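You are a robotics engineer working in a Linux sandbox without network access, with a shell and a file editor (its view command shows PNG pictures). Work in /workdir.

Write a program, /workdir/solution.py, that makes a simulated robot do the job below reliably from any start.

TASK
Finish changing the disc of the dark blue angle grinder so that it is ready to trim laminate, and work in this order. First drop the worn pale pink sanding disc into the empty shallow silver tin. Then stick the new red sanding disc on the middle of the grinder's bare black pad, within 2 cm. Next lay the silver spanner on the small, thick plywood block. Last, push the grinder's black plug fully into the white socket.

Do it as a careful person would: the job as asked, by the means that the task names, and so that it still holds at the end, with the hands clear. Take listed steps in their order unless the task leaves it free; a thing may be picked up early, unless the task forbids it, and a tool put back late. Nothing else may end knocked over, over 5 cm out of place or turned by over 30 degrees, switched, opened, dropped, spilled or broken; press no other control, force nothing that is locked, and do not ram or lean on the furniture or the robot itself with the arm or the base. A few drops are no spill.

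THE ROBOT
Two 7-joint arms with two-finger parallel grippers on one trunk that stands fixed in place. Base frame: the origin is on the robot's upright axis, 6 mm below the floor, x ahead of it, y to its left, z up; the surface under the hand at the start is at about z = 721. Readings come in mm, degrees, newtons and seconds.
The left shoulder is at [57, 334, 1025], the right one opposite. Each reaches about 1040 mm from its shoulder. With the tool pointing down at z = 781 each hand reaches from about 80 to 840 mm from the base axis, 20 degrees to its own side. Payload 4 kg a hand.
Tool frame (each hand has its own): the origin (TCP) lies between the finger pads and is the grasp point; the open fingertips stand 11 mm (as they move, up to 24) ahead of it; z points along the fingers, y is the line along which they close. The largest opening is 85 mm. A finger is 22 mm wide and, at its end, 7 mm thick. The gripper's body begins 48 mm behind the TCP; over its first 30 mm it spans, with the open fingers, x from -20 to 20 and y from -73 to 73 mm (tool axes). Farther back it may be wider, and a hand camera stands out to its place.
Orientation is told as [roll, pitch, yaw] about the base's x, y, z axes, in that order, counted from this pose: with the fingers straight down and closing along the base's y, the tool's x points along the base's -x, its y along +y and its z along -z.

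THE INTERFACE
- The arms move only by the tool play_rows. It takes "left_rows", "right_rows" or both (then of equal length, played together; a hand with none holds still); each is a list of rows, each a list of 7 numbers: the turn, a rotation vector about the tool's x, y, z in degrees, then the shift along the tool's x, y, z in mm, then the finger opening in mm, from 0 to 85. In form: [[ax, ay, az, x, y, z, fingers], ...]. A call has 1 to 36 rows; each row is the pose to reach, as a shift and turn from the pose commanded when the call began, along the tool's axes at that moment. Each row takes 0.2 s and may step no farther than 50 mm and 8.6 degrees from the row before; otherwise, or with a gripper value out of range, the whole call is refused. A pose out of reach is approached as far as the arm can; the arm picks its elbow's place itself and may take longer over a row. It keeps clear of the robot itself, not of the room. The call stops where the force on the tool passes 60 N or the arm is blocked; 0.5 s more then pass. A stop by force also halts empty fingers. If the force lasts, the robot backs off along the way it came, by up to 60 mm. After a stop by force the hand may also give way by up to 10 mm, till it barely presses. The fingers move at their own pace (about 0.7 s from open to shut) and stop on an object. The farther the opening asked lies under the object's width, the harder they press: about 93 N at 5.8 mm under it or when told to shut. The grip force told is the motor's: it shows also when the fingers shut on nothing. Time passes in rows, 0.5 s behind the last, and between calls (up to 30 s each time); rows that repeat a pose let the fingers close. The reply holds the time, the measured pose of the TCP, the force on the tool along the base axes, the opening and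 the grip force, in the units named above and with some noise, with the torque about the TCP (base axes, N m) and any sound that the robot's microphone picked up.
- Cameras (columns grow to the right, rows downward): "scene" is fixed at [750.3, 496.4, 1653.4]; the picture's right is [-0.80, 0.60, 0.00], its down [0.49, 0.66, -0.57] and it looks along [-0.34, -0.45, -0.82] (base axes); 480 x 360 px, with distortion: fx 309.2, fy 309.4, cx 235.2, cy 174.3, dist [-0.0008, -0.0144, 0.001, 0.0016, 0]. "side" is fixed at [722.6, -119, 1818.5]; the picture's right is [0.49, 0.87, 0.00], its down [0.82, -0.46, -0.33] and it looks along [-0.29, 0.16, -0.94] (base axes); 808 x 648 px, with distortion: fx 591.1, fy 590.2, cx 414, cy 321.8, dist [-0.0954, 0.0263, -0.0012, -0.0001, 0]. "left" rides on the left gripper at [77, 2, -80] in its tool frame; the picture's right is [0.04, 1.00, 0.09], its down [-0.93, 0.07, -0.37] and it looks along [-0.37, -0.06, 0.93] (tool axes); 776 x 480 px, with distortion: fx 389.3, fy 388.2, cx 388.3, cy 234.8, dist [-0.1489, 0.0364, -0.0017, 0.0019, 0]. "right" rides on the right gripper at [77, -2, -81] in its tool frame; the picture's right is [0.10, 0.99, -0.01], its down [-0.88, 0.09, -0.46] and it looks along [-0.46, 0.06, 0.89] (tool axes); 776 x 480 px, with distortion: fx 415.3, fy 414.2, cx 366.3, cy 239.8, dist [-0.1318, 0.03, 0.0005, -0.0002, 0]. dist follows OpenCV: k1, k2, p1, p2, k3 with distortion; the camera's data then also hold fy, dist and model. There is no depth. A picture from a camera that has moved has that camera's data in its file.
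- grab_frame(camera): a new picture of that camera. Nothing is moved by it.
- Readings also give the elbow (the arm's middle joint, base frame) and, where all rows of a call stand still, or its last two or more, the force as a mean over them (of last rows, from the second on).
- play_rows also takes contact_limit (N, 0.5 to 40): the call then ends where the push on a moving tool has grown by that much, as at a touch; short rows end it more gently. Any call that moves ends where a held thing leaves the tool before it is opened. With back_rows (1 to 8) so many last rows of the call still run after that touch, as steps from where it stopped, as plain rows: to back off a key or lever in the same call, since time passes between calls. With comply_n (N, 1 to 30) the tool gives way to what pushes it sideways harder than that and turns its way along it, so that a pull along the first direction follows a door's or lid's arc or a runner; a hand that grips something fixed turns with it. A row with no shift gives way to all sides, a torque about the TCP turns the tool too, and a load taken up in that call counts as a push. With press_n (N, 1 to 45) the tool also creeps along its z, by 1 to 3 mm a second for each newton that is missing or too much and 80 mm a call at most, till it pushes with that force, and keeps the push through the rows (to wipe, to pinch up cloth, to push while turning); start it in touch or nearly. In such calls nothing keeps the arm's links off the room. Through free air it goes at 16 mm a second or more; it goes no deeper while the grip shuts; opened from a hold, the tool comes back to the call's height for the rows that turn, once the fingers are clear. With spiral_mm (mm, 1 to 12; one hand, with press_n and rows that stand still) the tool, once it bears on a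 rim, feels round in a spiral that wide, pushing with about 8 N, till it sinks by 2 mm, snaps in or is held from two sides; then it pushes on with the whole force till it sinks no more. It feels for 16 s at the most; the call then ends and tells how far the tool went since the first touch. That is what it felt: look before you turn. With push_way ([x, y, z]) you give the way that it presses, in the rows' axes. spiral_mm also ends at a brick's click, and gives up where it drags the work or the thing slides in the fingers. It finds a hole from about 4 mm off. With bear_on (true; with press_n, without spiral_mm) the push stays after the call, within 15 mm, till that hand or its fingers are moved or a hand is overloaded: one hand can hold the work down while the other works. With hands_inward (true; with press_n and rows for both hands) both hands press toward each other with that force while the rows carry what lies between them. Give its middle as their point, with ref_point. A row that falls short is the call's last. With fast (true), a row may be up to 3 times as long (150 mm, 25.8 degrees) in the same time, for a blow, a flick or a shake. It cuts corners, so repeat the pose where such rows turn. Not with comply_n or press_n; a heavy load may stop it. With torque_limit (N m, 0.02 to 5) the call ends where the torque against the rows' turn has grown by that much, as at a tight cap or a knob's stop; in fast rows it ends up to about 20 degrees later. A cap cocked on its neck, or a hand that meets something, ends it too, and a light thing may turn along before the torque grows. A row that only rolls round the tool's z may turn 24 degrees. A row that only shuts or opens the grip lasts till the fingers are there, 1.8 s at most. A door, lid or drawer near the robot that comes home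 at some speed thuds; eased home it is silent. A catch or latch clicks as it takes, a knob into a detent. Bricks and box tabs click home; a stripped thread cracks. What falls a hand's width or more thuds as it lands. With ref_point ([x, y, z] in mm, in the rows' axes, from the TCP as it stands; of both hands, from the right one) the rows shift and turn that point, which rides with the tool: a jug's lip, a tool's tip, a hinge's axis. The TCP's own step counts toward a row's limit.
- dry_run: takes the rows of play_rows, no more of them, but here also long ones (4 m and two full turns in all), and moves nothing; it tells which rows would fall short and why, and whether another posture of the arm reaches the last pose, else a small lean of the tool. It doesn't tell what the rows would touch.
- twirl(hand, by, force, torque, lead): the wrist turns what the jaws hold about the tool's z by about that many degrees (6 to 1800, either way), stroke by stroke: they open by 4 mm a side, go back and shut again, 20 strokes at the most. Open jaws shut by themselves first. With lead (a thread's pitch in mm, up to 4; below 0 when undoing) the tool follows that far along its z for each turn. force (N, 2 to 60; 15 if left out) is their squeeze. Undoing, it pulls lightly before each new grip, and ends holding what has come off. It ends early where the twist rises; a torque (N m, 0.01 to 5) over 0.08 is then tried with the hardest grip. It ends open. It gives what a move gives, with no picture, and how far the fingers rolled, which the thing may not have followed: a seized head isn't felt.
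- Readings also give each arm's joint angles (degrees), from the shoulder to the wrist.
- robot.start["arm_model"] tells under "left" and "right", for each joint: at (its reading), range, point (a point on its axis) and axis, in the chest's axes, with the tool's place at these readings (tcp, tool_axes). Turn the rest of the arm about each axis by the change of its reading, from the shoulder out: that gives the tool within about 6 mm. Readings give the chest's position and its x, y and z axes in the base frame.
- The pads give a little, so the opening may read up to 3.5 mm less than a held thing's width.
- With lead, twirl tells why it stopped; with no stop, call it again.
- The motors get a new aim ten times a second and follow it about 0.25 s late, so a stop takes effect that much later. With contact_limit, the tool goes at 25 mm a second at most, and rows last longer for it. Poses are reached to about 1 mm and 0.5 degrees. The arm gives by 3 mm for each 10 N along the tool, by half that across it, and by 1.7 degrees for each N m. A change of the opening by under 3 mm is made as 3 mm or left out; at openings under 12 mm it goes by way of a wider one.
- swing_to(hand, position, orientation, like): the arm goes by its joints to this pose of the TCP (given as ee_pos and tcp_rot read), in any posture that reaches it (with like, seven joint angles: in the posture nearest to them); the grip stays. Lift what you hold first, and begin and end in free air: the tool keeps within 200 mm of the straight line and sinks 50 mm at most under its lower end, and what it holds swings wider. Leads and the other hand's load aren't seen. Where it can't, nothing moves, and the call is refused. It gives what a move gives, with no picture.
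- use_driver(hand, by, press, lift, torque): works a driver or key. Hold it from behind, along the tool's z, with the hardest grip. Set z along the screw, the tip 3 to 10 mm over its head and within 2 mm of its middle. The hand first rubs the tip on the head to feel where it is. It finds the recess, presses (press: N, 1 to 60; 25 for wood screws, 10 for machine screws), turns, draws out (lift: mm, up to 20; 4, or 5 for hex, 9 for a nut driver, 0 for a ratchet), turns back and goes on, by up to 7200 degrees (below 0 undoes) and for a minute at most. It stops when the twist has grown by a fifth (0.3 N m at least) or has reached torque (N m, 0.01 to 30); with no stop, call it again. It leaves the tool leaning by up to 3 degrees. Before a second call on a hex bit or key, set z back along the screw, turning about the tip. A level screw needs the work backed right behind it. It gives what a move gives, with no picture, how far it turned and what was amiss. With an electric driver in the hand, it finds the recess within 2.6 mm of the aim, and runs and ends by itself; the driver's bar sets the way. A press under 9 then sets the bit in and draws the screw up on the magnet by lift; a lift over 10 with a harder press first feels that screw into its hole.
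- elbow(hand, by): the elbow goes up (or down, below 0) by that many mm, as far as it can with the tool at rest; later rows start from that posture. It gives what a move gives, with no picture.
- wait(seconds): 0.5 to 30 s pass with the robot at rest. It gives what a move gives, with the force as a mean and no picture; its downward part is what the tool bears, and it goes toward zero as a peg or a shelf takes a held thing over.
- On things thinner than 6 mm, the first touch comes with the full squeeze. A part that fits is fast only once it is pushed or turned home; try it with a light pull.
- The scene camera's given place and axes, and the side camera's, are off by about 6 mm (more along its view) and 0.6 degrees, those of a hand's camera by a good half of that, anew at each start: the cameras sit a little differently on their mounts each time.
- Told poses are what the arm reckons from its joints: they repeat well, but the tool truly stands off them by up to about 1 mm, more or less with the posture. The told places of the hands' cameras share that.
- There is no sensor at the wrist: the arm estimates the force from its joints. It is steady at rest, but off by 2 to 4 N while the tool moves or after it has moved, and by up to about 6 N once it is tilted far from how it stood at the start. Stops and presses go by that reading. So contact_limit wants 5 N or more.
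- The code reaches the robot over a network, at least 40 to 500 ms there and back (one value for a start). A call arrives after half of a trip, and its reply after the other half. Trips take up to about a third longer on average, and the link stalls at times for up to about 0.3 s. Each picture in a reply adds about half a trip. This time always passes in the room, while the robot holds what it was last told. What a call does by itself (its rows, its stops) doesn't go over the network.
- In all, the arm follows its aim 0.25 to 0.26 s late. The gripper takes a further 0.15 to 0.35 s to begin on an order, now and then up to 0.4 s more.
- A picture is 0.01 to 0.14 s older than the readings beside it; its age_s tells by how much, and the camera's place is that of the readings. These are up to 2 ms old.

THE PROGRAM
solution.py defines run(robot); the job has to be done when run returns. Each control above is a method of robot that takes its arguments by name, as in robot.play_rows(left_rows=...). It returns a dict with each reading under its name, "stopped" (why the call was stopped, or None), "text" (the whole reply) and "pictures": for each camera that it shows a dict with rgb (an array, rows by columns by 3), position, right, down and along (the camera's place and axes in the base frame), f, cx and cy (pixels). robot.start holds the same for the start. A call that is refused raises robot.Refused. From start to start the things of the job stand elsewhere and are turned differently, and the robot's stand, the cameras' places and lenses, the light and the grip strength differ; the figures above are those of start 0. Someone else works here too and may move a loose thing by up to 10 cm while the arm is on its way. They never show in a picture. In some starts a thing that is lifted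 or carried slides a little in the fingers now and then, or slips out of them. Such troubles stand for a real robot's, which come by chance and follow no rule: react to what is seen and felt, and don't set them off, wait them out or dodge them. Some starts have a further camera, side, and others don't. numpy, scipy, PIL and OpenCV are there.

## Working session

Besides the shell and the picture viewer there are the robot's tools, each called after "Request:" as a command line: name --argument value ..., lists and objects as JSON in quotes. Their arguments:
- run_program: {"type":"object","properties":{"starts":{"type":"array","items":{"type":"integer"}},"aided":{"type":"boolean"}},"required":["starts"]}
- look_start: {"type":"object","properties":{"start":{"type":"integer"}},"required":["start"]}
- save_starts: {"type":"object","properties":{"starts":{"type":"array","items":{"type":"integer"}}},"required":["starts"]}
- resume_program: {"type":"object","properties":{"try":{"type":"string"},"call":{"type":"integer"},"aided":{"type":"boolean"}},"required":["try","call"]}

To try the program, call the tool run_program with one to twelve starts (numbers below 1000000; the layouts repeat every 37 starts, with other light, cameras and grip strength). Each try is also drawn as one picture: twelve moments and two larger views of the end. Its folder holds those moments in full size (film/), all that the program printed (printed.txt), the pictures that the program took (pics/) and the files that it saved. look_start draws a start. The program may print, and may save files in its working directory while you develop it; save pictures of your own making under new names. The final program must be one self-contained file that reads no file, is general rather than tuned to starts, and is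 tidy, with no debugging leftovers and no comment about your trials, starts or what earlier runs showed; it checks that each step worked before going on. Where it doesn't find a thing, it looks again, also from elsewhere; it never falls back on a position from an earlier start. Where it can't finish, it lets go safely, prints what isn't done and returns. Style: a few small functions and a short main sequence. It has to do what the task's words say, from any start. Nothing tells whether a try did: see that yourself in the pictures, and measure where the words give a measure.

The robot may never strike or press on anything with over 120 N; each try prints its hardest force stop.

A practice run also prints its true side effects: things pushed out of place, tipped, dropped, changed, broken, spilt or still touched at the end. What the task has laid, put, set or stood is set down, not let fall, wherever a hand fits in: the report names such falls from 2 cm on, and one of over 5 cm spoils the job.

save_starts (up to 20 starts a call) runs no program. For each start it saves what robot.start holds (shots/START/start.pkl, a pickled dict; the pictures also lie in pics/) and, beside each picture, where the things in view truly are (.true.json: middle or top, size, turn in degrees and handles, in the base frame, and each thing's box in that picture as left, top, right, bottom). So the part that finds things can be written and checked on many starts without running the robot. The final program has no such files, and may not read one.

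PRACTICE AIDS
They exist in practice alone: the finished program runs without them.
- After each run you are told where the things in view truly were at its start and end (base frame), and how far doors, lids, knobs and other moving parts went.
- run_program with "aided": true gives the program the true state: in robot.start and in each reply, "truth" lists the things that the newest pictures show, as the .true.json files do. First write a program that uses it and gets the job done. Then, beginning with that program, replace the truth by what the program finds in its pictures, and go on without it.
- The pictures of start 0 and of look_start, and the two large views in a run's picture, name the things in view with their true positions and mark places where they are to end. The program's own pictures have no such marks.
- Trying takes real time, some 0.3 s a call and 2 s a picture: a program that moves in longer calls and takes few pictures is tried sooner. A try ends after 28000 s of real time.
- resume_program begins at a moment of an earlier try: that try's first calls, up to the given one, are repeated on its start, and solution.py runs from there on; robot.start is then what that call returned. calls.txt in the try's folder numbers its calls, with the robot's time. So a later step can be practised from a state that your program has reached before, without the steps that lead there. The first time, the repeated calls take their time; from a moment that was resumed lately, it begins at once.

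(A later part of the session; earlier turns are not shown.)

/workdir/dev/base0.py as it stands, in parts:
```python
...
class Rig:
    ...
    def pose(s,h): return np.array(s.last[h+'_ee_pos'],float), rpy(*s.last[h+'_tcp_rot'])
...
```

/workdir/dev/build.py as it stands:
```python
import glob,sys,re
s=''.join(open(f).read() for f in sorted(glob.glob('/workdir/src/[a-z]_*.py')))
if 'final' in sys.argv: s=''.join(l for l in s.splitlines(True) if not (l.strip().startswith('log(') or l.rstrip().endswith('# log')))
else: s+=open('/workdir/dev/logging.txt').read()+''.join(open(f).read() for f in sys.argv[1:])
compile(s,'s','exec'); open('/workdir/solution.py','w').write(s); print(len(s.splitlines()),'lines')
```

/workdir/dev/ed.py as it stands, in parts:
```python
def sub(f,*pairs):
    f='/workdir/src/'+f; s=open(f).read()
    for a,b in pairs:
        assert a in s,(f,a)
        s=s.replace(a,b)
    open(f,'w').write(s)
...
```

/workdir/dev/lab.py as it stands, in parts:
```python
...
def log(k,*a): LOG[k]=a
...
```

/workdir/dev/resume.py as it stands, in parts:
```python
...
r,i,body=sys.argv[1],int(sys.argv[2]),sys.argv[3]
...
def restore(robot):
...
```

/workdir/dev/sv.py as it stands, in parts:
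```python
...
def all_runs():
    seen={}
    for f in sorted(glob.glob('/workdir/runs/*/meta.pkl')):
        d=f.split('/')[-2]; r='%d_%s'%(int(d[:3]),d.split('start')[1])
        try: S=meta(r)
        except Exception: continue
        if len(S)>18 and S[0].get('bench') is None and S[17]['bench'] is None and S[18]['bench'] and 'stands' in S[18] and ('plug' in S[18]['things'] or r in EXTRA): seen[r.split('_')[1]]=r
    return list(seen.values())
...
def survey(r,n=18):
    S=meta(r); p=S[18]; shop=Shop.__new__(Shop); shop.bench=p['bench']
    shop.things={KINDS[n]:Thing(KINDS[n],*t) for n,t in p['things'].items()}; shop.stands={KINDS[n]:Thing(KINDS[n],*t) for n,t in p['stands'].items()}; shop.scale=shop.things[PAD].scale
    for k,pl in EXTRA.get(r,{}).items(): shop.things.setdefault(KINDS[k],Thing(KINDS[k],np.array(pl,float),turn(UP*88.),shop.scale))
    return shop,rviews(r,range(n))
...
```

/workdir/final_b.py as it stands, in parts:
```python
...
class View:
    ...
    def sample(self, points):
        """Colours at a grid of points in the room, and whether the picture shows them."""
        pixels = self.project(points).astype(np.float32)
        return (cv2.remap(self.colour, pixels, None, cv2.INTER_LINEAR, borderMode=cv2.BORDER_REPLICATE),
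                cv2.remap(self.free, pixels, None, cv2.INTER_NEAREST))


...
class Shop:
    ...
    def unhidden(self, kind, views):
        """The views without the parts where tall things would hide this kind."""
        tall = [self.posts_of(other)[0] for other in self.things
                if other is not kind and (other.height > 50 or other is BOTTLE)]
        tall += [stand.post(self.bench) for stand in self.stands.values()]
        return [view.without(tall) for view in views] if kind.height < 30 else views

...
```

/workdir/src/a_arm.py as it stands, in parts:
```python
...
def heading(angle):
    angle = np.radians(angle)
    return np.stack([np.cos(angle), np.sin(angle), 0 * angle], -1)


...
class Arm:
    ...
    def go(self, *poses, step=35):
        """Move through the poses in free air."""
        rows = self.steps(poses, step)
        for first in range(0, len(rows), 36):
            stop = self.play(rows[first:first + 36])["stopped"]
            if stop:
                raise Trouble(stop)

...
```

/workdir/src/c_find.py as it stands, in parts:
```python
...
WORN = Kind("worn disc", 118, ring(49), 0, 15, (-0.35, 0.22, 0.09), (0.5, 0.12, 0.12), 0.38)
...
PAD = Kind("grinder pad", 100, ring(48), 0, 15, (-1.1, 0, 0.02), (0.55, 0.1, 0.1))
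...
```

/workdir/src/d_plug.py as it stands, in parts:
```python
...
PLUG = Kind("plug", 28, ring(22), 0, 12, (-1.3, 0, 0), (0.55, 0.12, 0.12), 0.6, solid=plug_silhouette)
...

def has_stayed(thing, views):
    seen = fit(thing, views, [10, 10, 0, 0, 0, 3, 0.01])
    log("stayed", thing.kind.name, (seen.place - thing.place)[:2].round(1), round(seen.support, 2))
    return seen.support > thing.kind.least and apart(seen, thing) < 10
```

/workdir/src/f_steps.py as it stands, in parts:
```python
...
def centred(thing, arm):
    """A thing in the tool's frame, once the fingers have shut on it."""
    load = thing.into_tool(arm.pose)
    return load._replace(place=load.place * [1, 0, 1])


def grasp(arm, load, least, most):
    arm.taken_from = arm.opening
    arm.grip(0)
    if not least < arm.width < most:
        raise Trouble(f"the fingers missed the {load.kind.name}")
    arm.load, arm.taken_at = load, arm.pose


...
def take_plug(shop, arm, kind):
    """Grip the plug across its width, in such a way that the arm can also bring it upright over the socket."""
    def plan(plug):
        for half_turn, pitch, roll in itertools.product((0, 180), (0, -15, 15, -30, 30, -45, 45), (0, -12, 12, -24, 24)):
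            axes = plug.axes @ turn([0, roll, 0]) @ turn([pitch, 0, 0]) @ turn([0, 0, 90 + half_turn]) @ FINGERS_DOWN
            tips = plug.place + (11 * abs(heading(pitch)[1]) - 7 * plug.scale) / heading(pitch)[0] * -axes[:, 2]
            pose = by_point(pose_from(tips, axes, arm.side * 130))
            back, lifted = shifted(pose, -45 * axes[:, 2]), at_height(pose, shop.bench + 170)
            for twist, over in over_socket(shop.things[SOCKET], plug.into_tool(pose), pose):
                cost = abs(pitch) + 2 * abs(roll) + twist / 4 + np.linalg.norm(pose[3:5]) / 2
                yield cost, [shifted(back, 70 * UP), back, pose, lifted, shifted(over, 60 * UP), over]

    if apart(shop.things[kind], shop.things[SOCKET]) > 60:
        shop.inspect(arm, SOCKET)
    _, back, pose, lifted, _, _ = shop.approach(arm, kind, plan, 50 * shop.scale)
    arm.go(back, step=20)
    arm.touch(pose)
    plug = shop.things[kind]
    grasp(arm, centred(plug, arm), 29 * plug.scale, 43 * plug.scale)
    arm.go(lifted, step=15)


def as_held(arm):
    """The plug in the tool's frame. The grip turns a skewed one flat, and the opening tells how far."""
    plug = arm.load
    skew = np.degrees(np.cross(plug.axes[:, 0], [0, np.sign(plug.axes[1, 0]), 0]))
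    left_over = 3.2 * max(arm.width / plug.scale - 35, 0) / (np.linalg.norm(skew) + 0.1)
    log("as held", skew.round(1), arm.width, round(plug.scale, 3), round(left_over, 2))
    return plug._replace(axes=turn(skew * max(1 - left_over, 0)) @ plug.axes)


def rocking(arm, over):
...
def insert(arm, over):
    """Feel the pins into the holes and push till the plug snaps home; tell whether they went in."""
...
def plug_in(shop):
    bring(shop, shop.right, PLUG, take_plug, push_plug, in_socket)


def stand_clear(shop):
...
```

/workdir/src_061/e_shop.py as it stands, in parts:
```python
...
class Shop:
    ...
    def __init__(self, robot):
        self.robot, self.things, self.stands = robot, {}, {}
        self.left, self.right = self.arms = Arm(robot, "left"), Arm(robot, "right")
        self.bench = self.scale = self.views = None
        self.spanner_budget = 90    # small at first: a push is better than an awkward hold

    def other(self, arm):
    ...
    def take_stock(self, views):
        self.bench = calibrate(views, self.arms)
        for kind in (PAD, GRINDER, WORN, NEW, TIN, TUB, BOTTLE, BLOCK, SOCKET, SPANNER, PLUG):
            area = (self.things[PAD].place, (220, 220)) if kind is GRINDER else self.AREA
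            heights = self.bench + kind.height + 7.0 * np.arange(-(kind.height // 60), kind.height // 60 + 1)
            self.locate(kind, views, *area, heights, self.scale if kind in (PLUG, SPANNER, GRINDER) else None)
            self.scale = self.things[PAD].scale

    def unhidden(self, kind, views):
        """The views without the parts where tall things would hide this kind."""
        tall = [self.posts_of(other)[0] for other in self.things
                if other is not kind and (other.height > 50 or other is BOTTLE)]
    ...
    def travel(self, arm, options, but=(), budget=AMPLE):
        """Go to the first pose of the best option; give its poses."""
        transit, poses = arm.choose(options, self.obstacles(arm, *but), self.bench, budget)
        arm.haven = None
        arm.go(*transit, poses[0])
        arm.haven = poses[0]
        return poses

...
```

View /tmp/a.png

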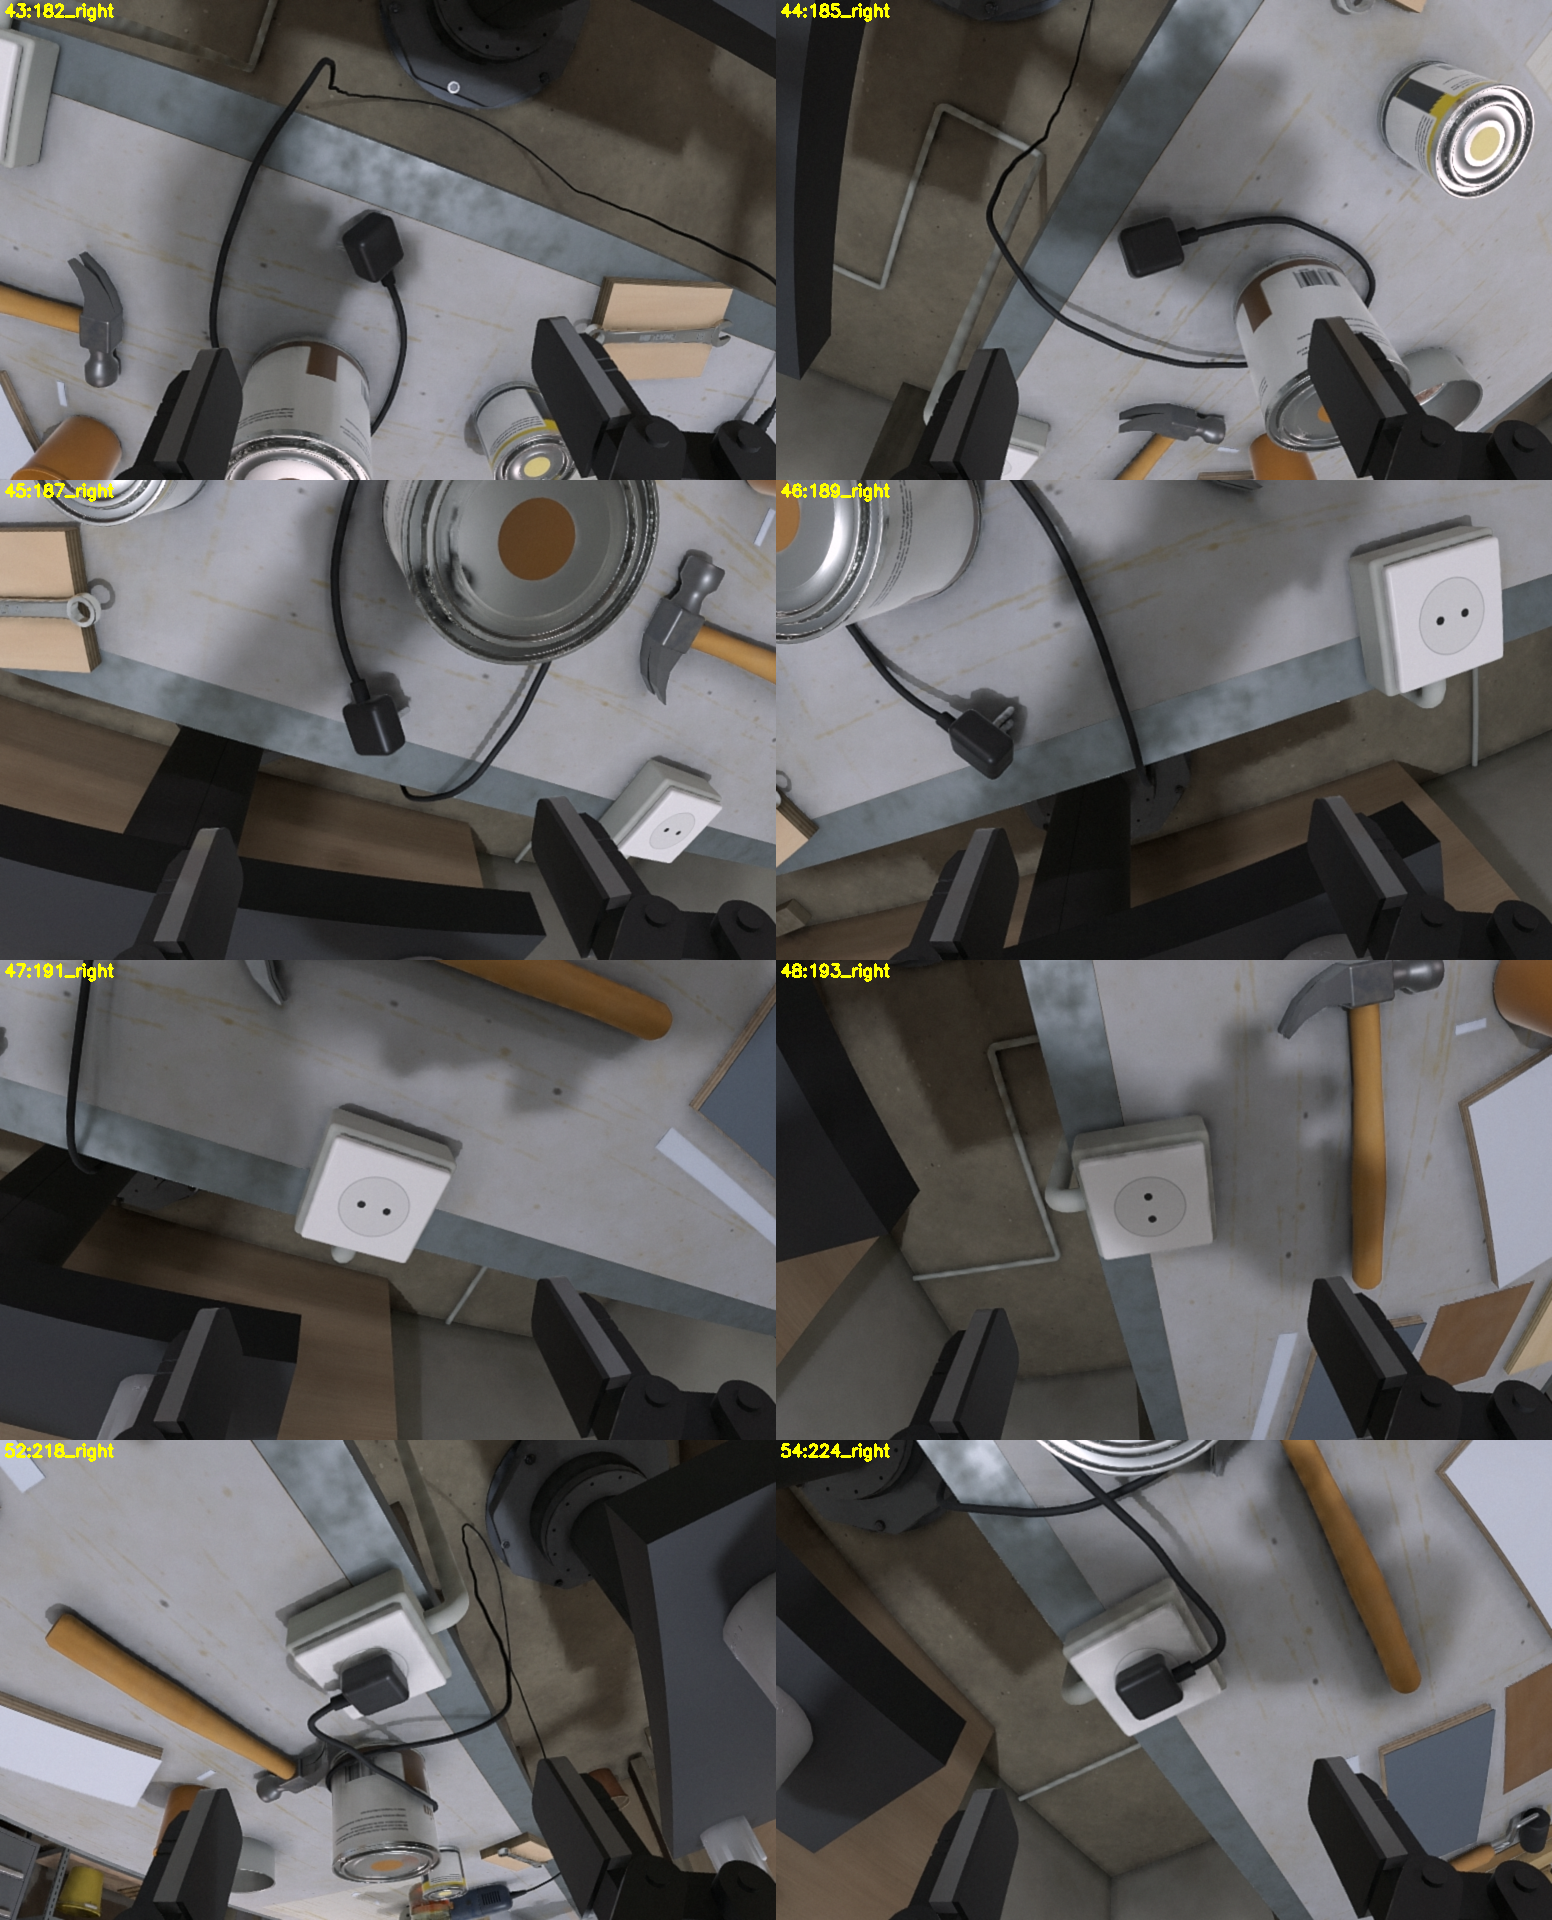

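```bash
cd /workdir && cat dev/sv.py dev/lab.py; ls data shots; ls runs | sed 's/_start/ /' | awk '{a[$1]=a[$1]" "$2} END{for(k in a) print k, a[k]}' | sort | tail -40
```

```text
# the saved surveys of all logged runs
from lab import *
EXTRA={'62_144':dict(plug=[349,-57,738],socket=[369,-440,757]),'62_146':dict(plug=[474,-304,812],socket=[335,-515,827])}
def all_runs():
    seen={}
    for f in sorted(glob.glob('/workdir/runs/*/meta.pkl')):
        d=f.split('/')[-2]; r='%d_%s'%(int(d[:3]),d.split('start')[1])
        try: S=meta(r)
        except Exception: continue
        if len(S)>18 and S[0].get('bench') is None and S[17]['bench'] is None and S[18]['bench'] and 'stands' in S[18] and ('plug' in S[18]['things'] or r in EXTRA): seen[r.split('_')[1]]=r
    return list(seen.values())
KINDS={k.name:k for k in list(globals().values()) if isinstance(k,Kind)}
def survey(r,n=18):
    S=meta(r); p=S[18]; shop=Shop.__new__(Shop); shop.bench=p['bench']
    shop.things={KINDS[n]:Thing(KINDS[n],*t) for n,t in p['things'].items()}; shop.stands={KINDS[n]:Thing(KINDS[n],*t) for n,t in p['stands'].items()}; shop.scale=shop.things[PAD].scale
    for k,pl in EXTRA.get(r,{}).items(): shop.things.setdefault(KINDS[k],Thing(KINDS[k],np.array(pl,float),turn(UP*88.),shop.scale))
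    return shop,rviews(r,range(n))
if __name__=='__main__': print(all_runs(),len(all_runs()))
from common import *
import sys,time
np.set_printoptions(suppress=True,linewidth=200,precision=2)
LOG={}
def log(k,*a): LOG[k]=a
for f in sorted(glob.glob('/workdir/src/[a-z]_*.py')): exec(compile(open(f).read(),f,'exec'))
class FA:
    def __init__(s,h): s.hand=h; s.camera_error=np.zeros(6)
def ids(): return [int(a) for a in sys.argv[1:] if a.isdigit()] or sorted(int(os.path.basename(f)[:-4]) for f in glob.glob('/workdir/data/*.pkl'))
def data(s,cal=True):
    S=pickle.load(open(f'/workdir/data/{s}.pkl','rb')); arms={h:FA(h) for h in('left','right')}; V=[]
    cf=f'/workdir/data/{s}.cal'; c=pickle.load(open(cf,'rb')) if cal and os.path.exists(cf) else None
    for p in S:
        a=arms[p['hand']]; a.pose=p['pose']; a.width=p['width']; p['rgb']=cv2.imdecode(p['png'],1)
        if c: a.camera_error=c[p['hand']]
        v=View(a,p); v.tag=p['tag']; v.rgb=p['rgb']; v.truth=p['truth']; v.pose=p['pose']; v.pic=p; V.append(v)
    sv=[v for v in V if v.tag=='survey']
    if not c:
        z=calibrate(sv,list(arms.values())); c={h:a.camera_error for h,a in arms.items()}; c['z']=z; pickle.dump(c,open(cf,'wb'))
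        for v in V: v.correct(v.arm.camera_error)
    return sv,V,sv[-1].truth,c['z']
def top(t): return np.array(t['top'] if 'top' in t else [*t['centre'][:2],t['foot_top_z'][1]],float)
def posts(T,z,skip=()):
    P=[]
    for n in ('used sanding disc','new coarse disc','shallow tin','wood stain tin','small wax polish tin','cut-off glue bottle'):
        if n in T and n not in skip: t=T[n]; P.append([*t['centre'][:2],t['foot_top_z'][0],t['foot_top_z'][1],t['size'][0]/2+3])
    return P
def draw(v,f,half=55,out=240,rgb=None):
    u,w=v.project(f.place); h=half*v.lens[0,0]/((f.place-v.place)@v.axes[:,2]); k=out/(2*h)
    im=cv2.warpAffine(v.rgb,np.array([[k,0,out/2-k*u],[0,k,out/2-k*w]]),(out,out),flags=cv2.INTER_CUBIC)
    P,_,off,st=trace_edges(f,v,1)
    for p,o,a in zip((v.project(P)-[u,w])*k+out/2,off,st): cv2.circle(im,(int(p[0]+.5),int(p[1]+.5)),1,(0,255,0) if a>.5 and abs(o)<1.2 else (255,0,0),-1)
    return im
def rundir(r):
    return sorted(glob.glob(f'/workdir/runs/*_start{r}' if '_' not in str(r) else '/workdir/runs/%03d_start%d'%tuple(map(int,r.split('_')))))[-1]
def meta(r): return pickle.load(open(rundir(r)+'/meta.pkl','rb'))
def rviews(r,idx=None):
    run=rundir(r); S=meta(r)
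    fs=[f for f in sorted(glob.glob(run+'/pics/*.png'),key=lambda f:int(os.path.basename(f).split('_')[0])) if not os.path.basename(f).startswith('000')]
    V=[]
    for i in (range(len(S)) if idx is None else idx):
        p=S[i]; a=FA(p['hand']); a.pose=p['pose']; a.width=p['width']
        a.camera_error=next((q['err'] for q in S[i:] if q['hand']==p['hand'] and q['bench']),p['err'])
        p['rgb']=cv2.imread(fs[i])[:,:,::-1].copy(); v=View(a,p); v.rgb=p['rgb']; v.truth=p['truth']; v.pose=p['pose']; v.pic=p; v.i=i; V.append(v)
    return V
def rect(v,place,axes,half,pitch):
    y,x=np.mgrid[half[1]:-half[1]:-pitch,-half[0]:half[0]:pitch]
    P=place+x[...,None]*axes[:,0]+y[...,None]*axes[:,1]
    return cv2.remap(v.rgb,v.project(P).astype(np.float32),None,cv2.INTER_CUBIC)
data:
0.cal
0.pkl
0.plug
11.cal
11.pkl
11.plug
14.cal
14.pkl
14.plug
16.cal
16.pkl
16.plug
2.cal
2.pkl
2.plug
22.cal
22.pkl
22.plug
23.cal
23.pkl
23.plug
25.cal
25.pkl
25.plug
3.cal
3.pkl
3.plug
30.cal
30.pkl
30.plug
33.cal
33.pkl
33.plug
34.cal
34.pkl
34.plug
36.cal
36.pkl
36.plug
5.cal
5.pkl
5.plug
9.cal
9.pkl
9.plug

shots:
0
1
10
1000
1001
1002
1003
1004
1005
1006
1007
1008
1009
1010
1011
1012
1013
1032
1069
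11
1106
1143
1180
12
1217
13
14
15
16
17
18
19
2
20
21
22
23
24
25
26
27
28
29
3
30
31
32
33
34
35
36
37
38
39
4
5
6
7
8
9
024  40
025  40
026  40
027  40
028  60
029  40 74 75 76 78 80 81 82 84 86 87 88
030  40
031  74
032  76
033  76
034  75 76 77 89 90 91 92 93 94 95 98 99
035  92
036  77
037  75
038  100 101 102 103 104 105 106 107 108 109 110 135
039  104
040  104
041  108
042  108
043  101
044  101
045  75
046  101
047  101
048  101
049  75
050  101
051  111 112 113 114 115 116 117 118 119 120 121 122
052  114
053  123 124 125 126 127 128 129 130 131 132 133 134
054  123 127 134
055  123
056  123
057  123
058  123
059  134
060  127
061  136 137 138 139 140 141 142 143 144 145 146 147
062  144 145 146
064  144 145 146
```

```bash
cd /workdir && cat > dev/ends.py <<'E'
# first and last film frames of runs, side by side
import sys,glob,cv2,numpy as np
T=[]
for pat in sys.argv[2:]:
  for d in sorted(glob.glob('/workdir/runs/'+pat)):
    fs=sorted(glob.glob(d+'/film/*.png'))
    a,b=cv2.imread(fs[0]),cv2.imread(fs[-1])
    h,w=a.shape[:2]
    t=np.hstack([cv2.resize(x[int(h*.27):int(h*.98),int(w*.08):int(w*.95)],(325,200),interpolation=cv2.INTER_AREA) for x in(a,b)])
    cv2.putText(t,d.split('/')[-1],(2,14),0,.5,(0,255,255),1); T.append(np.pad(t,((2,2),(3,3),(0,0))))
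c=int(sys.argv[1]); T+=[0*T[0]]*(-len(T)%c)
cv2.imwrite('/tmp/a.png',np.vstack([np.hstack(T[i:i+c]) for i in range(0,len(T),c)])); print(a.shape)
E
python3 dev/ends.py 3 '053*' '061*'
```

```text
(400, 640, 3)
```

View /tmp/a.png

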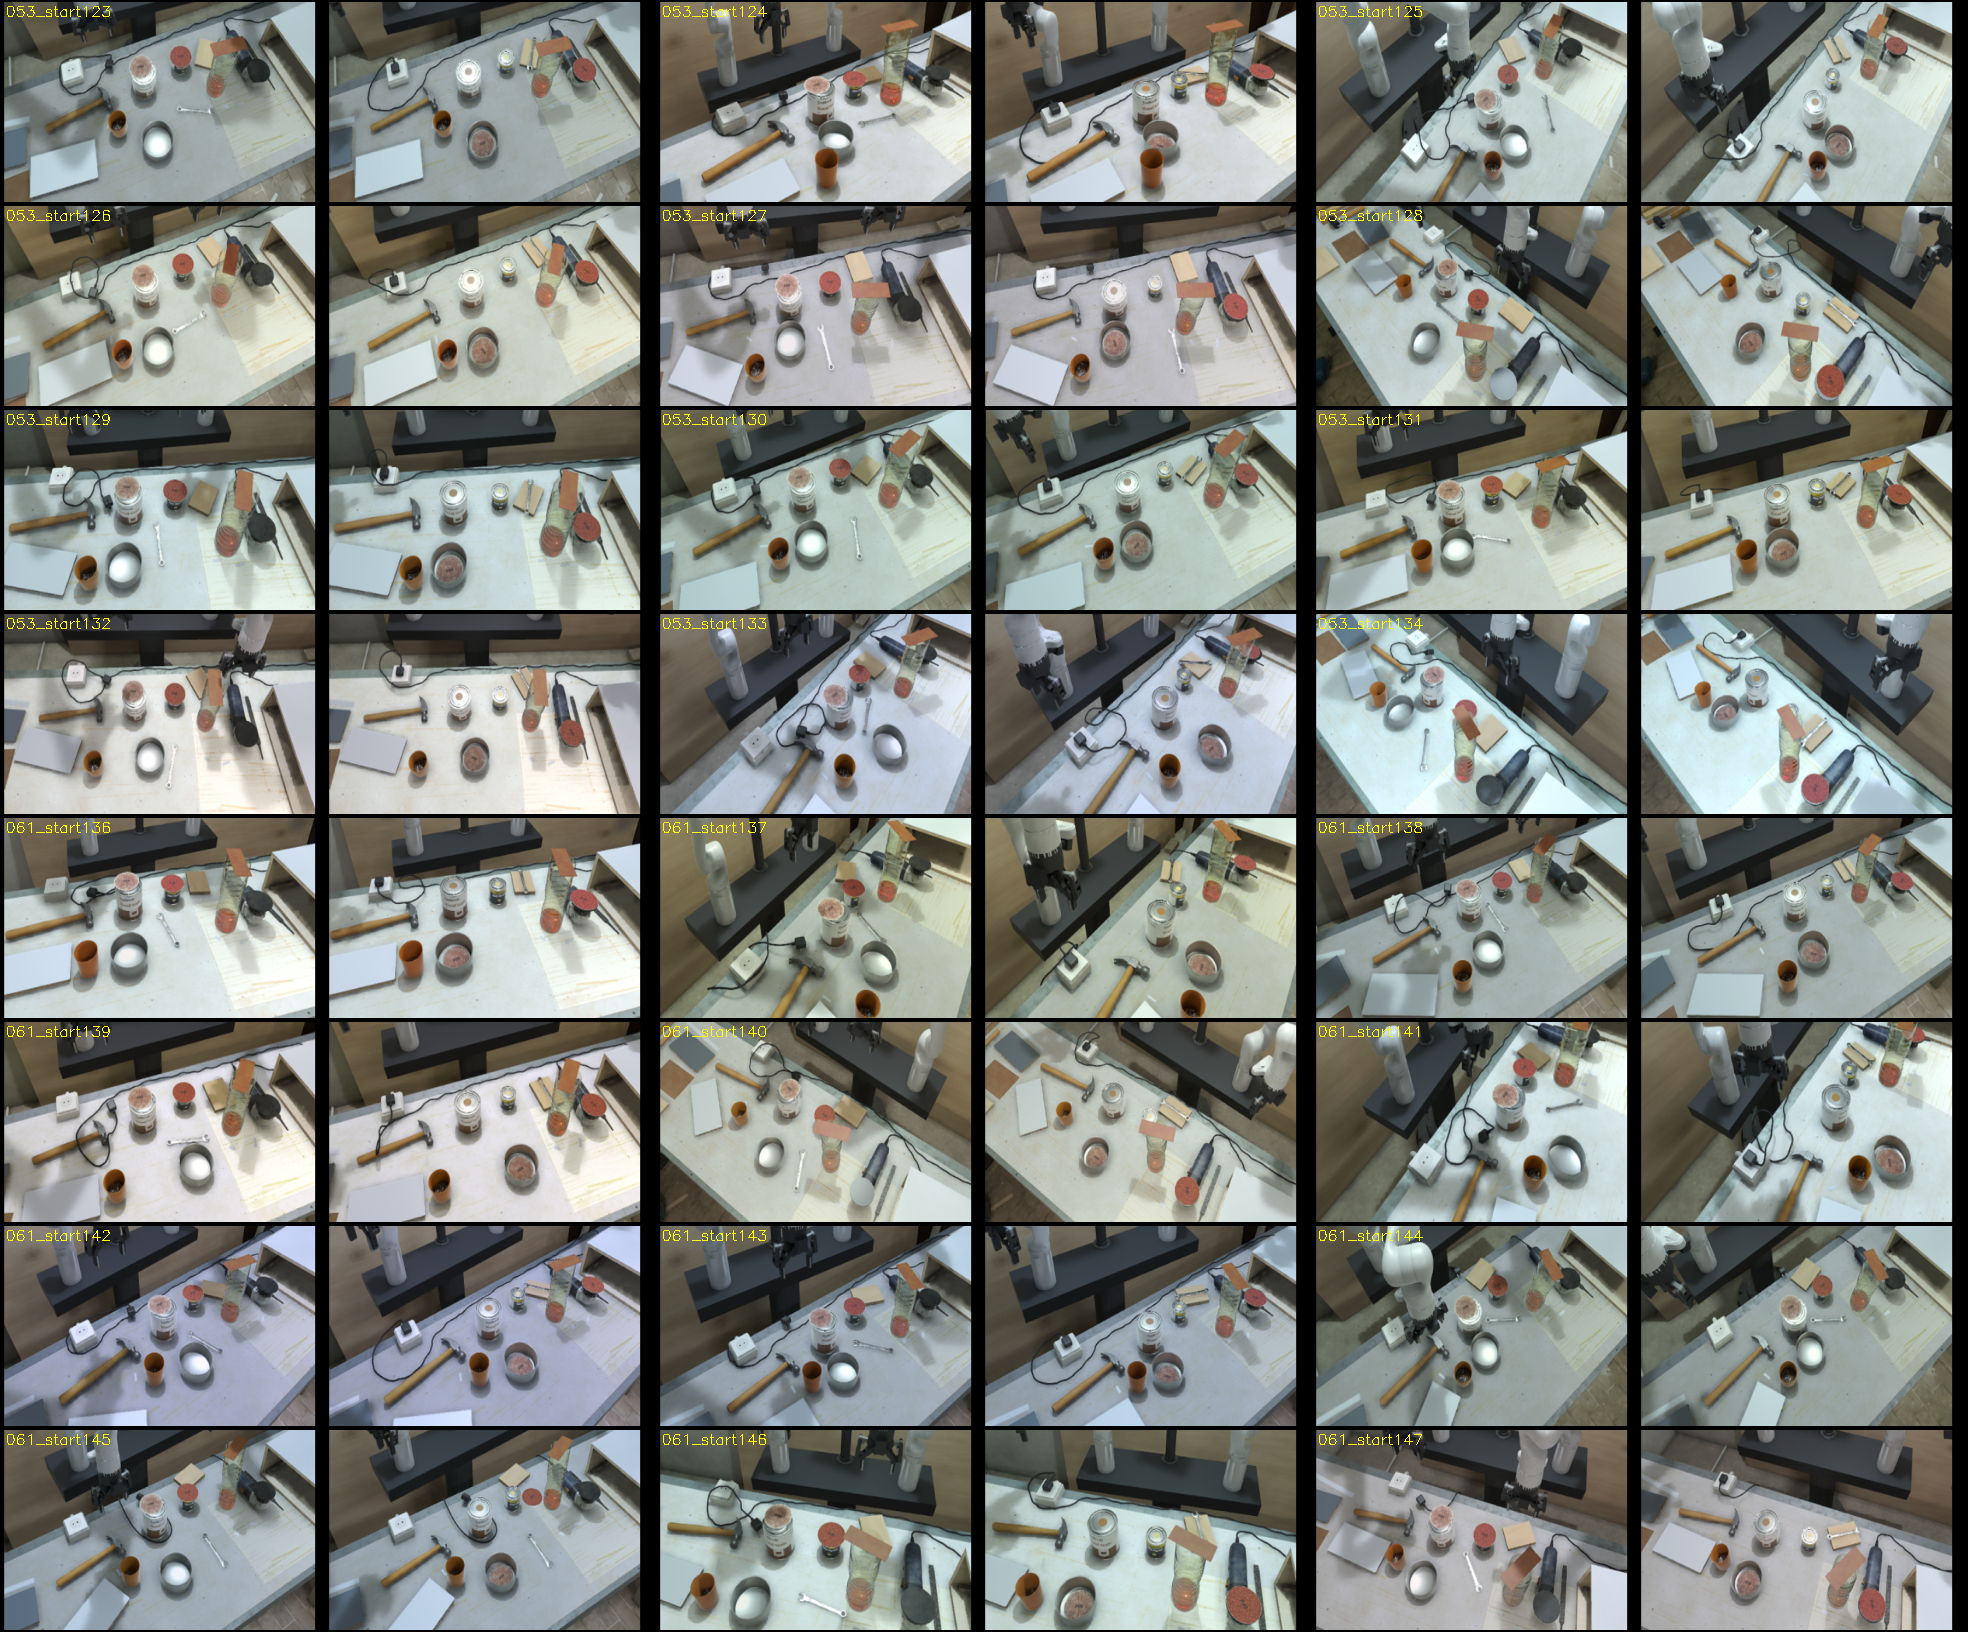

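```bash
cd /workdir/dev && cat > t_g.py <<'E'
from sv import *
from multiprocessing import Pool
def cord_round(stand, views, bench):
    spokes = np.r_[stand.place[:2], bench + 6] + (stand.radius + np.arange(3, 130))[:, None, None] * heading(np.arange(-50, 51, 5))
    colours, free = map(np.array, zip(*[view.sample(spokes) for view in views]))
    light = np.where(free, colours[..., 0], -9)
    line = np.minimum(light[:, :-16], light[:, 16:]) - np.where(free, light, 9)[:, 8:-8]
    return np.percentile(line.max((0, 1)), 25), np.median(line.max((0, 1))), np.percentile(np.sort(line.max(1),0)[-3], 25)
def one(r):
    shop,V=survey(r)
    V=shop.unhidden(PLUG,V)
    return r,int(r.split('_')[1])%37,[np.round(cord_round(s,V,shop.bench),2) for s in shop.stands.values()]
if __name__=='__main__':
    with Pool(4) as p:
        for x in sorted(p.map(one,all_runs()),key=lambda x:-max(y[0] for y in x[2]))[:14]: print(*x)
E
PYTHONPATH=. python3 t_g.py; cat resume.py logging.txt
```

```text
# resume.py RUN_START PIC body.txt : builds a solution.py with restore(robot) giving the Shop as at that picture
from lab import *
import subprocess
r,i,body=sys.argv[1],int(sys.argv[2]),sys.argv[3]
S=meta(r); p=S[i]
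L=lambda x:x.tolist() if hasattr(x,'tolist') else [L(a) for a in x] if isinstance(x,(tuple,list)) else x
err={q['hand']:L(q['err']) for q in S if q['bench']}
T=p['truth']; stands=p.get('stands') or {k:(top(T[n]),np.eye(3),T[n]['size'][0]/98,0) for k,n in(('worn disc','wood stain tin'),('new disc','small wax polish tin')) if n in T}
open('/tmp/res.txt','w').write(f'''

def restore(robot):
    K={{k.name:k for k in globals().values() if isinstance(k,Kind)}}
    mk=lambda n,t: Thing(K[n],np.array(t[0]),np.array(t[1]),t[2],t[3])
    shop=Shop(robot); shop.bench={float(p['bench'])}
    shop.things={{K[n]:mk(n,t) for n,t in {({n:L(t) for n,t in p['things'].items()})}.items()}}
    shop.stands={{K[n]:mk(n,t) for n,t in {({n:L(t) for n,t in stands.items()})}.items()}}
    shop.scale=shop.things[PAD].scale
    for a in shop.arms:
        a.camera_error=np.array({err}.get(a.hand,[0]*6)); st={({h:L(v) for h,v in p['arms'].items()})}[a.hand]
        a.pose[5]=st[0][5]+wrap(a.pose[5]-st[0][5]); a.opening=min(85,a.width)
        if st[2]: a.load=mk(st[3],st[2]); a.taken_at=np.array(st[5]); a.opening=0
    return shop
'''+open(body).read())
subprocess.run(['python3','build.py','/tmp/res.txt'])


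import pickle, time
_LOG=open('log.txt','w'); _SHOTS=[]; _T={'t':0}; _TRUTH={}
np.set_printoptions(suppress=True,linewidth=200)
def log(*a):
    print('%5.0f c%d p%d'%(_T['t'],_T.get('n',0),len(_SHOTS)),*a,file=_LOG,flush=True)
    if a[0]=='TROUBLE': print(' '.join(map(str,a[1:]))[:110])
_look=Shop.look
def _look2(self,arm):
    r=self.robot.grab_frame(camera=arm.hand); p=r['pictures'][arm.hand]; _T['n']=_T.get('n',0)+1
    for t in r.get('truth') or []:
        o=_TRUTH.get(t['name']); _TRUTH[t['name']]=t
        if o and 'centre' in t and t['name'] not in('grinder cord','laminate chip') and np.abs(np.subtract(t['centre'],o['centre'])).max()>2:
            log('   truth',t['name'],o['centre'],'->',t['centre'],'yaw',t.get('yaw'),'tilt',t.get('tilt'))
    for a in self.arms:
        if a.load: log('   load',a.load.from_tool(a.pose).place.round(1),'w',a.width)
    _SHOTS.append(dict({k:v for k,v in p.items() if k!='rgb'},hand=arm.hand,pose=arm.pose.copy(),width=arm.width,err=arm.camera_error,truth=dict(_TRUTH),
        arms={a.hand:(a.pose.copy(),a.width,a.load and tuple(a.load[1:]),a.load and a.load.kind.name,a.joints,getattr(a,'taken_at',None),a.opening) for a in self.arms},bench=self.bench,stands={k.name:tuple(t[1:]) for k,t in self.stands.items()},things={k.name:tuple(t[1:]) for k,t in self.things.items()}))
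    pickle.dump(_SHOTS,open('meta.pkl','wb'))
    return View(arm,p)
Shop.look=_look2
_read=Arm.read
def _read2(self,reply):
    _read(self,reply); _T['t']=reply['time_s']; _T['n']=_T.get('n',-2)+1
    if reply.get('stopped') or reply.get('heard') or (self.load and abs(self.width-_T.get('w',0))>.25):
        log('   .',self.hand,self.pose.round(1),'w',self.width,'F',reply[self.hand+'_ft_force'],reply.get('heard') or '',(reply.get('stopped') or '')[:150])
    _T['w']=self.width
    return reply
_grasp=grasp
def grasp(arm,*a):
    try: _grasp(arm,*a)
    finally: log('   grasp',arm.pose.round(1),'w',arm.width)
Arm.read=_read2Traceback (most recent call last):
  File "/workdir/dev/t_g.py", line 1, in <module>
    from sv import *
  File "/workdir/dev/sv.py", line 2, in <module>
    from lab import *
  File "/workdir/dev/lab.py", line 1, in <module>
    from common import *
  File "/workdir/dev/common.py", line 1, in <module>
    import pickle, json, glob, os, numpy as np, cv2
ModuleNotFoundError: No module named 'cv2'
```

```bash
cd /workdir/dev && echo $PYTHONPATH; nproc; python3 t_g.py
```

```text
2
38_108 34 [array([0.89, 1.  , 0.7 ], dtype=float32), array([0.05, 0.06, 0.02], dtype=float32)]
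64_145 34 [array([0.76, 0.92, 0.57], dtype=float32), array([0.1 , 0.11, 0.03], dtype=float32)]
23_60 23 [array([0.18, 0.22, 0.06], dtype=float32), array([0.13, 0.14, 0.03], dtype=float32)]
64_144 33 [array([0.1 , 0.18, 0.01], dtype=float32), array([0.17, 0.42, 0.08], dtype=float32)]
23_42 5 [array([0.15, 0.23, 0.04], dtype=float32), array([0.05, 0.09, 0.02], dtype=float32)]
23_59 22 [array([0.14, 0.24, 0.07], dtype=float32), array([0.07, 0.11, 0.03], dtype=float32)]
34_76 2 [array([0.14, 0.2 , 0.06], dtype=float32), array([0.09, 0.14, 0.03], dtype=float32)]
29_80 6 [array([0.14, 0.27, 0.09], dtype=float32), array([0.08, 0.16, 0.03], dtype=float32)]
34_91 17 [array([0.14, 0.21, 0.06], dtype=float32), array([0.04, 0.3 , 0.03], dtype=float32)]
51_122 11 [array([0.14, 0.17, 0.09], dtype=float32), array([0.05, 0.35, 0.03], dtype=float32)]
29_81 7 [array([0.13, 0.17, 0.06], dtype=float32), array([0.07, 0.13, 0.03], dtype=float32)]
29_82 8 [array([0.13, 0.15, 0.02], dtype=float32), array([0.04, 0.06, 0.02], dtype=float32)]
34_94 20 [array([0.13, 0.18, 0.05], dtype=float32), array([0.1 , 0.13, 0.04], dtype=float32)]
51_115 4 [array([0.13, 0.18, 0.05], dtype=float32), array([0.09, 0.12, 0.03], dtype=float32)]
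```

```bash
cd /workdir/dev && cat > /tmp/e.py <<'E'
import sys; sys.path.insert(0,'/workdir/dev')
from ed import *
sub('d_plug.py',('''def has_stayed(''','''def cord_runs_round(stand, views, bench):
    """Whether a thin dark line crosses the spokes on the far side of a tin."""
    spokes = (stand.radius + np.arange(3, 130))[:, None, None] * heading(np.arange(-50, 51, 5))
    colours, free = map(np.array, zip(*[view.sample(spokes + [*stand.place[:2], bench + 6]) for view in views]))
    beside = np.where(free, colours[..., 0], -9)
    line = np.minimum(beside[:, :-16], beside[:, 16:]) - np.where(free, beside, 9)[:, 8:-8]
    return np.percentile(line.max((0, 1)), 25) > 0.4


def has_stayed('''))
sub('e_shop.py',('''        self.bench = self.scale = self.views = None
''','''        self.bench = self.scale = self.views = None
        self.snags = []             # the tins that the cord runs round
'''),('''            self.scale = self.things[PAD].scale
''','''            self.scale = self.things[PAD].scale
        views = self.unhidden(PLUG, views)
        self.snags = [stand for stand in self.stands.values() if cord_runs_round(stand, views, self.bench)]
        log("snags", len(self.snags))
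'''))
sub('f_steps.py',('''    grasp(arm, centred(plug, arm), 29 * plug.scale, 43 * plug.scale)
    arm.go(lifted, step=15)
''','''    grasp(arm, centred(plug, arm), 29 * plug.scale, 43 * plug.scale)
    arm.go(lifted, step=15)
    while shop.snags:
        unhook_cord(shop, arm, shop.snags.pop())


def unhook_cord(shop, arm, stand):
    """Carry the plug high over a tin and round its far side, so that the cord comes off it."""
    way = stand.place + [[0, 0, 170], [80, -30, 170], [30, -140, 170]]
    with contextlib.suppress(NoWay):
        arm.go(*shop.travel(arm, [(1 - lean, [np.r_[place, arm.pose[3:] * [lean, lean, 1]] for place in way])
                                  for lean in (1, 0)]), step=20)
'''))
E
cat ed.py; python3 /tmp/e.py; sed -n 160,170p ../runs/064_start145/calls.txt | cut -c1-160
cat > /tmp/body.txt <<'E'

def run(robot):
    shop=restore(robot); arm=shop.right
    unhook_cord(shop, arm, shop.stands[WORN])
    robot.grab_frame(camera='scene')
    plug_in(shop); stand_clear(shop)
E
python3 resume.py 64_145 51 /tmp/body.txt
```

```text
def sub(f,*pairs):
    f='/workdir/src/'+f; s=open(f).read()
    for a,b in pairs:
        assert a in s,(f,a)
        s=s.replace(a,b)
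    open(f,'w').write(s)
def between(f,a,b,new):
    f='/workdir/src/'+f; s=open(f).read(); i=s.index(a); j=s.index(b,i) if b else len(s)
    open(f,'w').write(s[:i]+new+s[j:])
160 431.2 s play_rows
161 431.6 s grab_frame
162 433.3 s play_rows
163 438.7 s play_rows
164 440.7 s play_rows
165 443.2 s play_rows
166 447.2 s play_rows
167 447.5 s grab_frame
168 449.2 s play_rows
169 450.2 s play_rows
170 462.3 s play_rows
1374 lines
```

Request:
resume_program --try "064_start145" --call 165

```text
start 145: the program ran to its end; ended at 534 s after 25 calls; force stops 0; side effects: none; picture: runs/065_start145/film.png
truly, at the start (base frame, mm): used sanding disc middle [529.0, -202.0, 832.0], turned 85.0 degrees; shallow tin middle [766.0, -244.0, 742.0], turned 68.0 degrees; new coarse disc middle [537.0, -13.0, 788.0], turned 85.0 degrees; grinder pad face top [740.0, 256.0, 814.0], turned 85.0 degrees; spanner middle [773.0, -48.0, 720.0], turned -4.0 degrees; plywood block middle [423.0, 89.0, 725.0], turned 100.0 degrees; grinder plug middle [404.0, -187.0, 738.0], turned 137.0 degrees; socket middle [364.0, -483.0, 747.0], turned 85.0 degrees; glue spreader middle [638.0, 140.0, 997.0], turned 110.0 degrees; cut-off glue bottle middle [638.0, 140.0, 856.0], turned 85.0 degrees; claw hammer middle [530.0, -499.0, 731.0], turned 92.0 degrees; amber screw tub middle [674.0, -392.0, 755.0], turned 79.0 degrees; laminate chip middle [624.0, -420.0, 717.0], turned -176.0 degrees; wood stain tin middle [549.0, -198.0, 774.0], turned 85.0 degrees; grinder switch middle [643.0, 232.0, 746.0], slid to 0.0 (shut 0.0, open 11.0); small wax polish tin middle [537.0, -13.0, 752.0], turned 85.0 degrees
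truly, at the end (base frame, mm): used sanding disc middle [764.0, -243.0, 721.0], turned 107.0 degrees; shallow tin middle [766.0, -244.0, 742.0], turned 68.0 degrees; new coarse disc middle [744.0, 255.0, 815.0], turned 135.0 degrees; grinder pad face top [740.0, 256.0, 814.0], turned 85.0 degrees; spanner middle [422.0, 86.0, 737.0], turned 101.0 degrees; plywood block middle [423.0, 89.0, 725.0], turned 100.0 degrees; grinder plug middle [364.0, -483.0, 761.0], turned 85.0 degrees; socket middle [364.0, -483.0, 747.0], turned 85.0 degrees; glue spreader middle [638.0, 140.0, 997.0], turned 110.0 degrees; claw hammer middle [530.0, -499.0, 731.0], turned 92.0 degrees
truly, parts that move: grinder switch slides from 0 (shut) to 11 (open) mm: 0 at the start, 0 to 0 on the way, 0 at the end; grinder pad turns from 0 (shut) to 360 (open) degrees: -0 at the start, -0.4 to 0.4 on the way, -0.4 at the end
```

View /workdir/runs/065_start145/film.png

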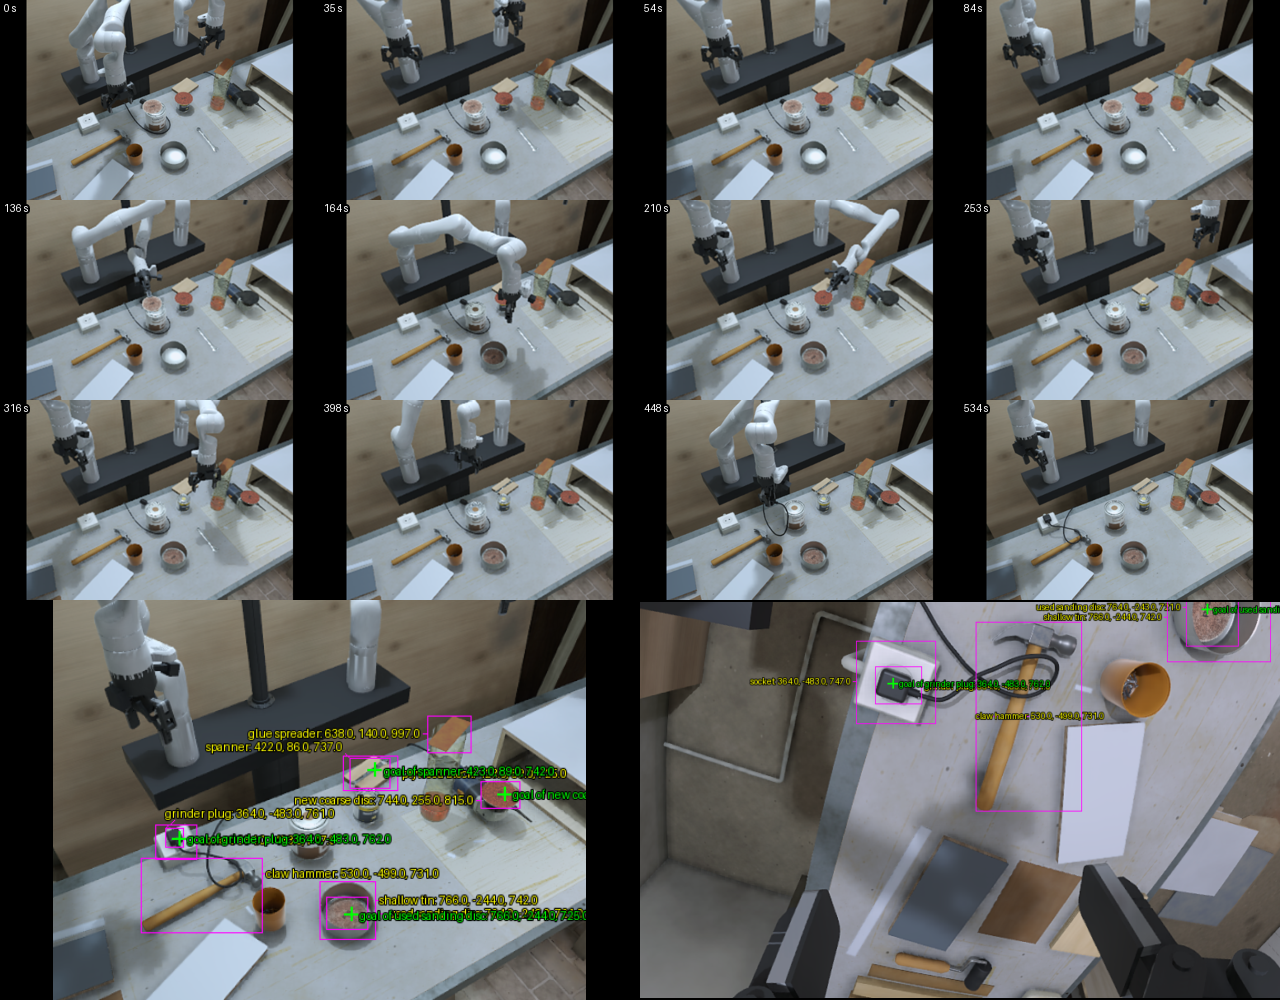

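```bash
cd /workdir && grep -v "find\|flips\|holes" runs/065_start145/log.txt | cut -c1-150 | head -30
```

```text
  442 c0 p0 choose right [ 546. -198. 1001.   -0.    0. -144.] cost 1 gap 51 (2) play 21
  448 c2 p0 as held [23.5  0.   0.2] 40.8 1.014 0.71
  448 c2 p0 choose right [ 364. -488.  849.   17.   -1. -185.] cost 41 gap 23 (25) play 27
  452 c3 p0    . right [ 363.6 -489.3  850.3   17.4   -1.3 -184.9] w 41.2 F [0.2, 0.6, 0.8]  
  452 c4 p0    load [ 363.5 -484.3  834.5] w 41.2
  452 c4 p1 in hand 0 [ 363.5 -484.3  834.5]
  467 c7 p1    . right [ 363.3 -488.4  788.4   20.9   -1.5 -185.1] w 40.8 F [0.6, 0.9, 1.6]  stopped in row 5 (right hand): it sank and bears again, o
  467 c7 p1 spiral [ -0.4  -0.5 -21.    3.6  -0.2   0.1]
  470 c8 p1 press [ -0.5  -0.5 -21.2   3.4  -0.4   0. ]
  478 c9 p1    . right [ 363.9 -487.5  787.    16.1   -1.4 -185.3] w 38.8 F [-3.0, 7.4, 46.3] snap 
  478 c9 p1 rock [  0.2   0.4 -22.4  -1.2  -0.1  -0.2]
  478 c9 p1 comply [  0.2   0.4 -22.4  -1.2  -0.1  -0.2]
  485 c13 p1 choose right [ 308. -580.  920.   17.  -10.   60.] cost 23 gap 100 (25) play 20
  494 c15 p2 choose right [ 430. -507.  944.    2.    5. -200.] cost 10 gap 141 (26) play 20
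  504 c18 p3 choose right [ 399. -422.  944.   -4.    3. -120.] cost 4 gap 156 (29) play 17
  509 c20 p4 choose right [ 346. -468.  957.    6.    8.  -40.] cost 32 gap 161 (29) play 9
  514 c22 p5 in socket [ 0.1  0.1 13.7] [ 0.01 -0.04  1.  ]
  514 c22 p5 choose right [ 420. -480. 1140.    0.   -0.  -70.] cost 17 gap 169 (29) play 7
```

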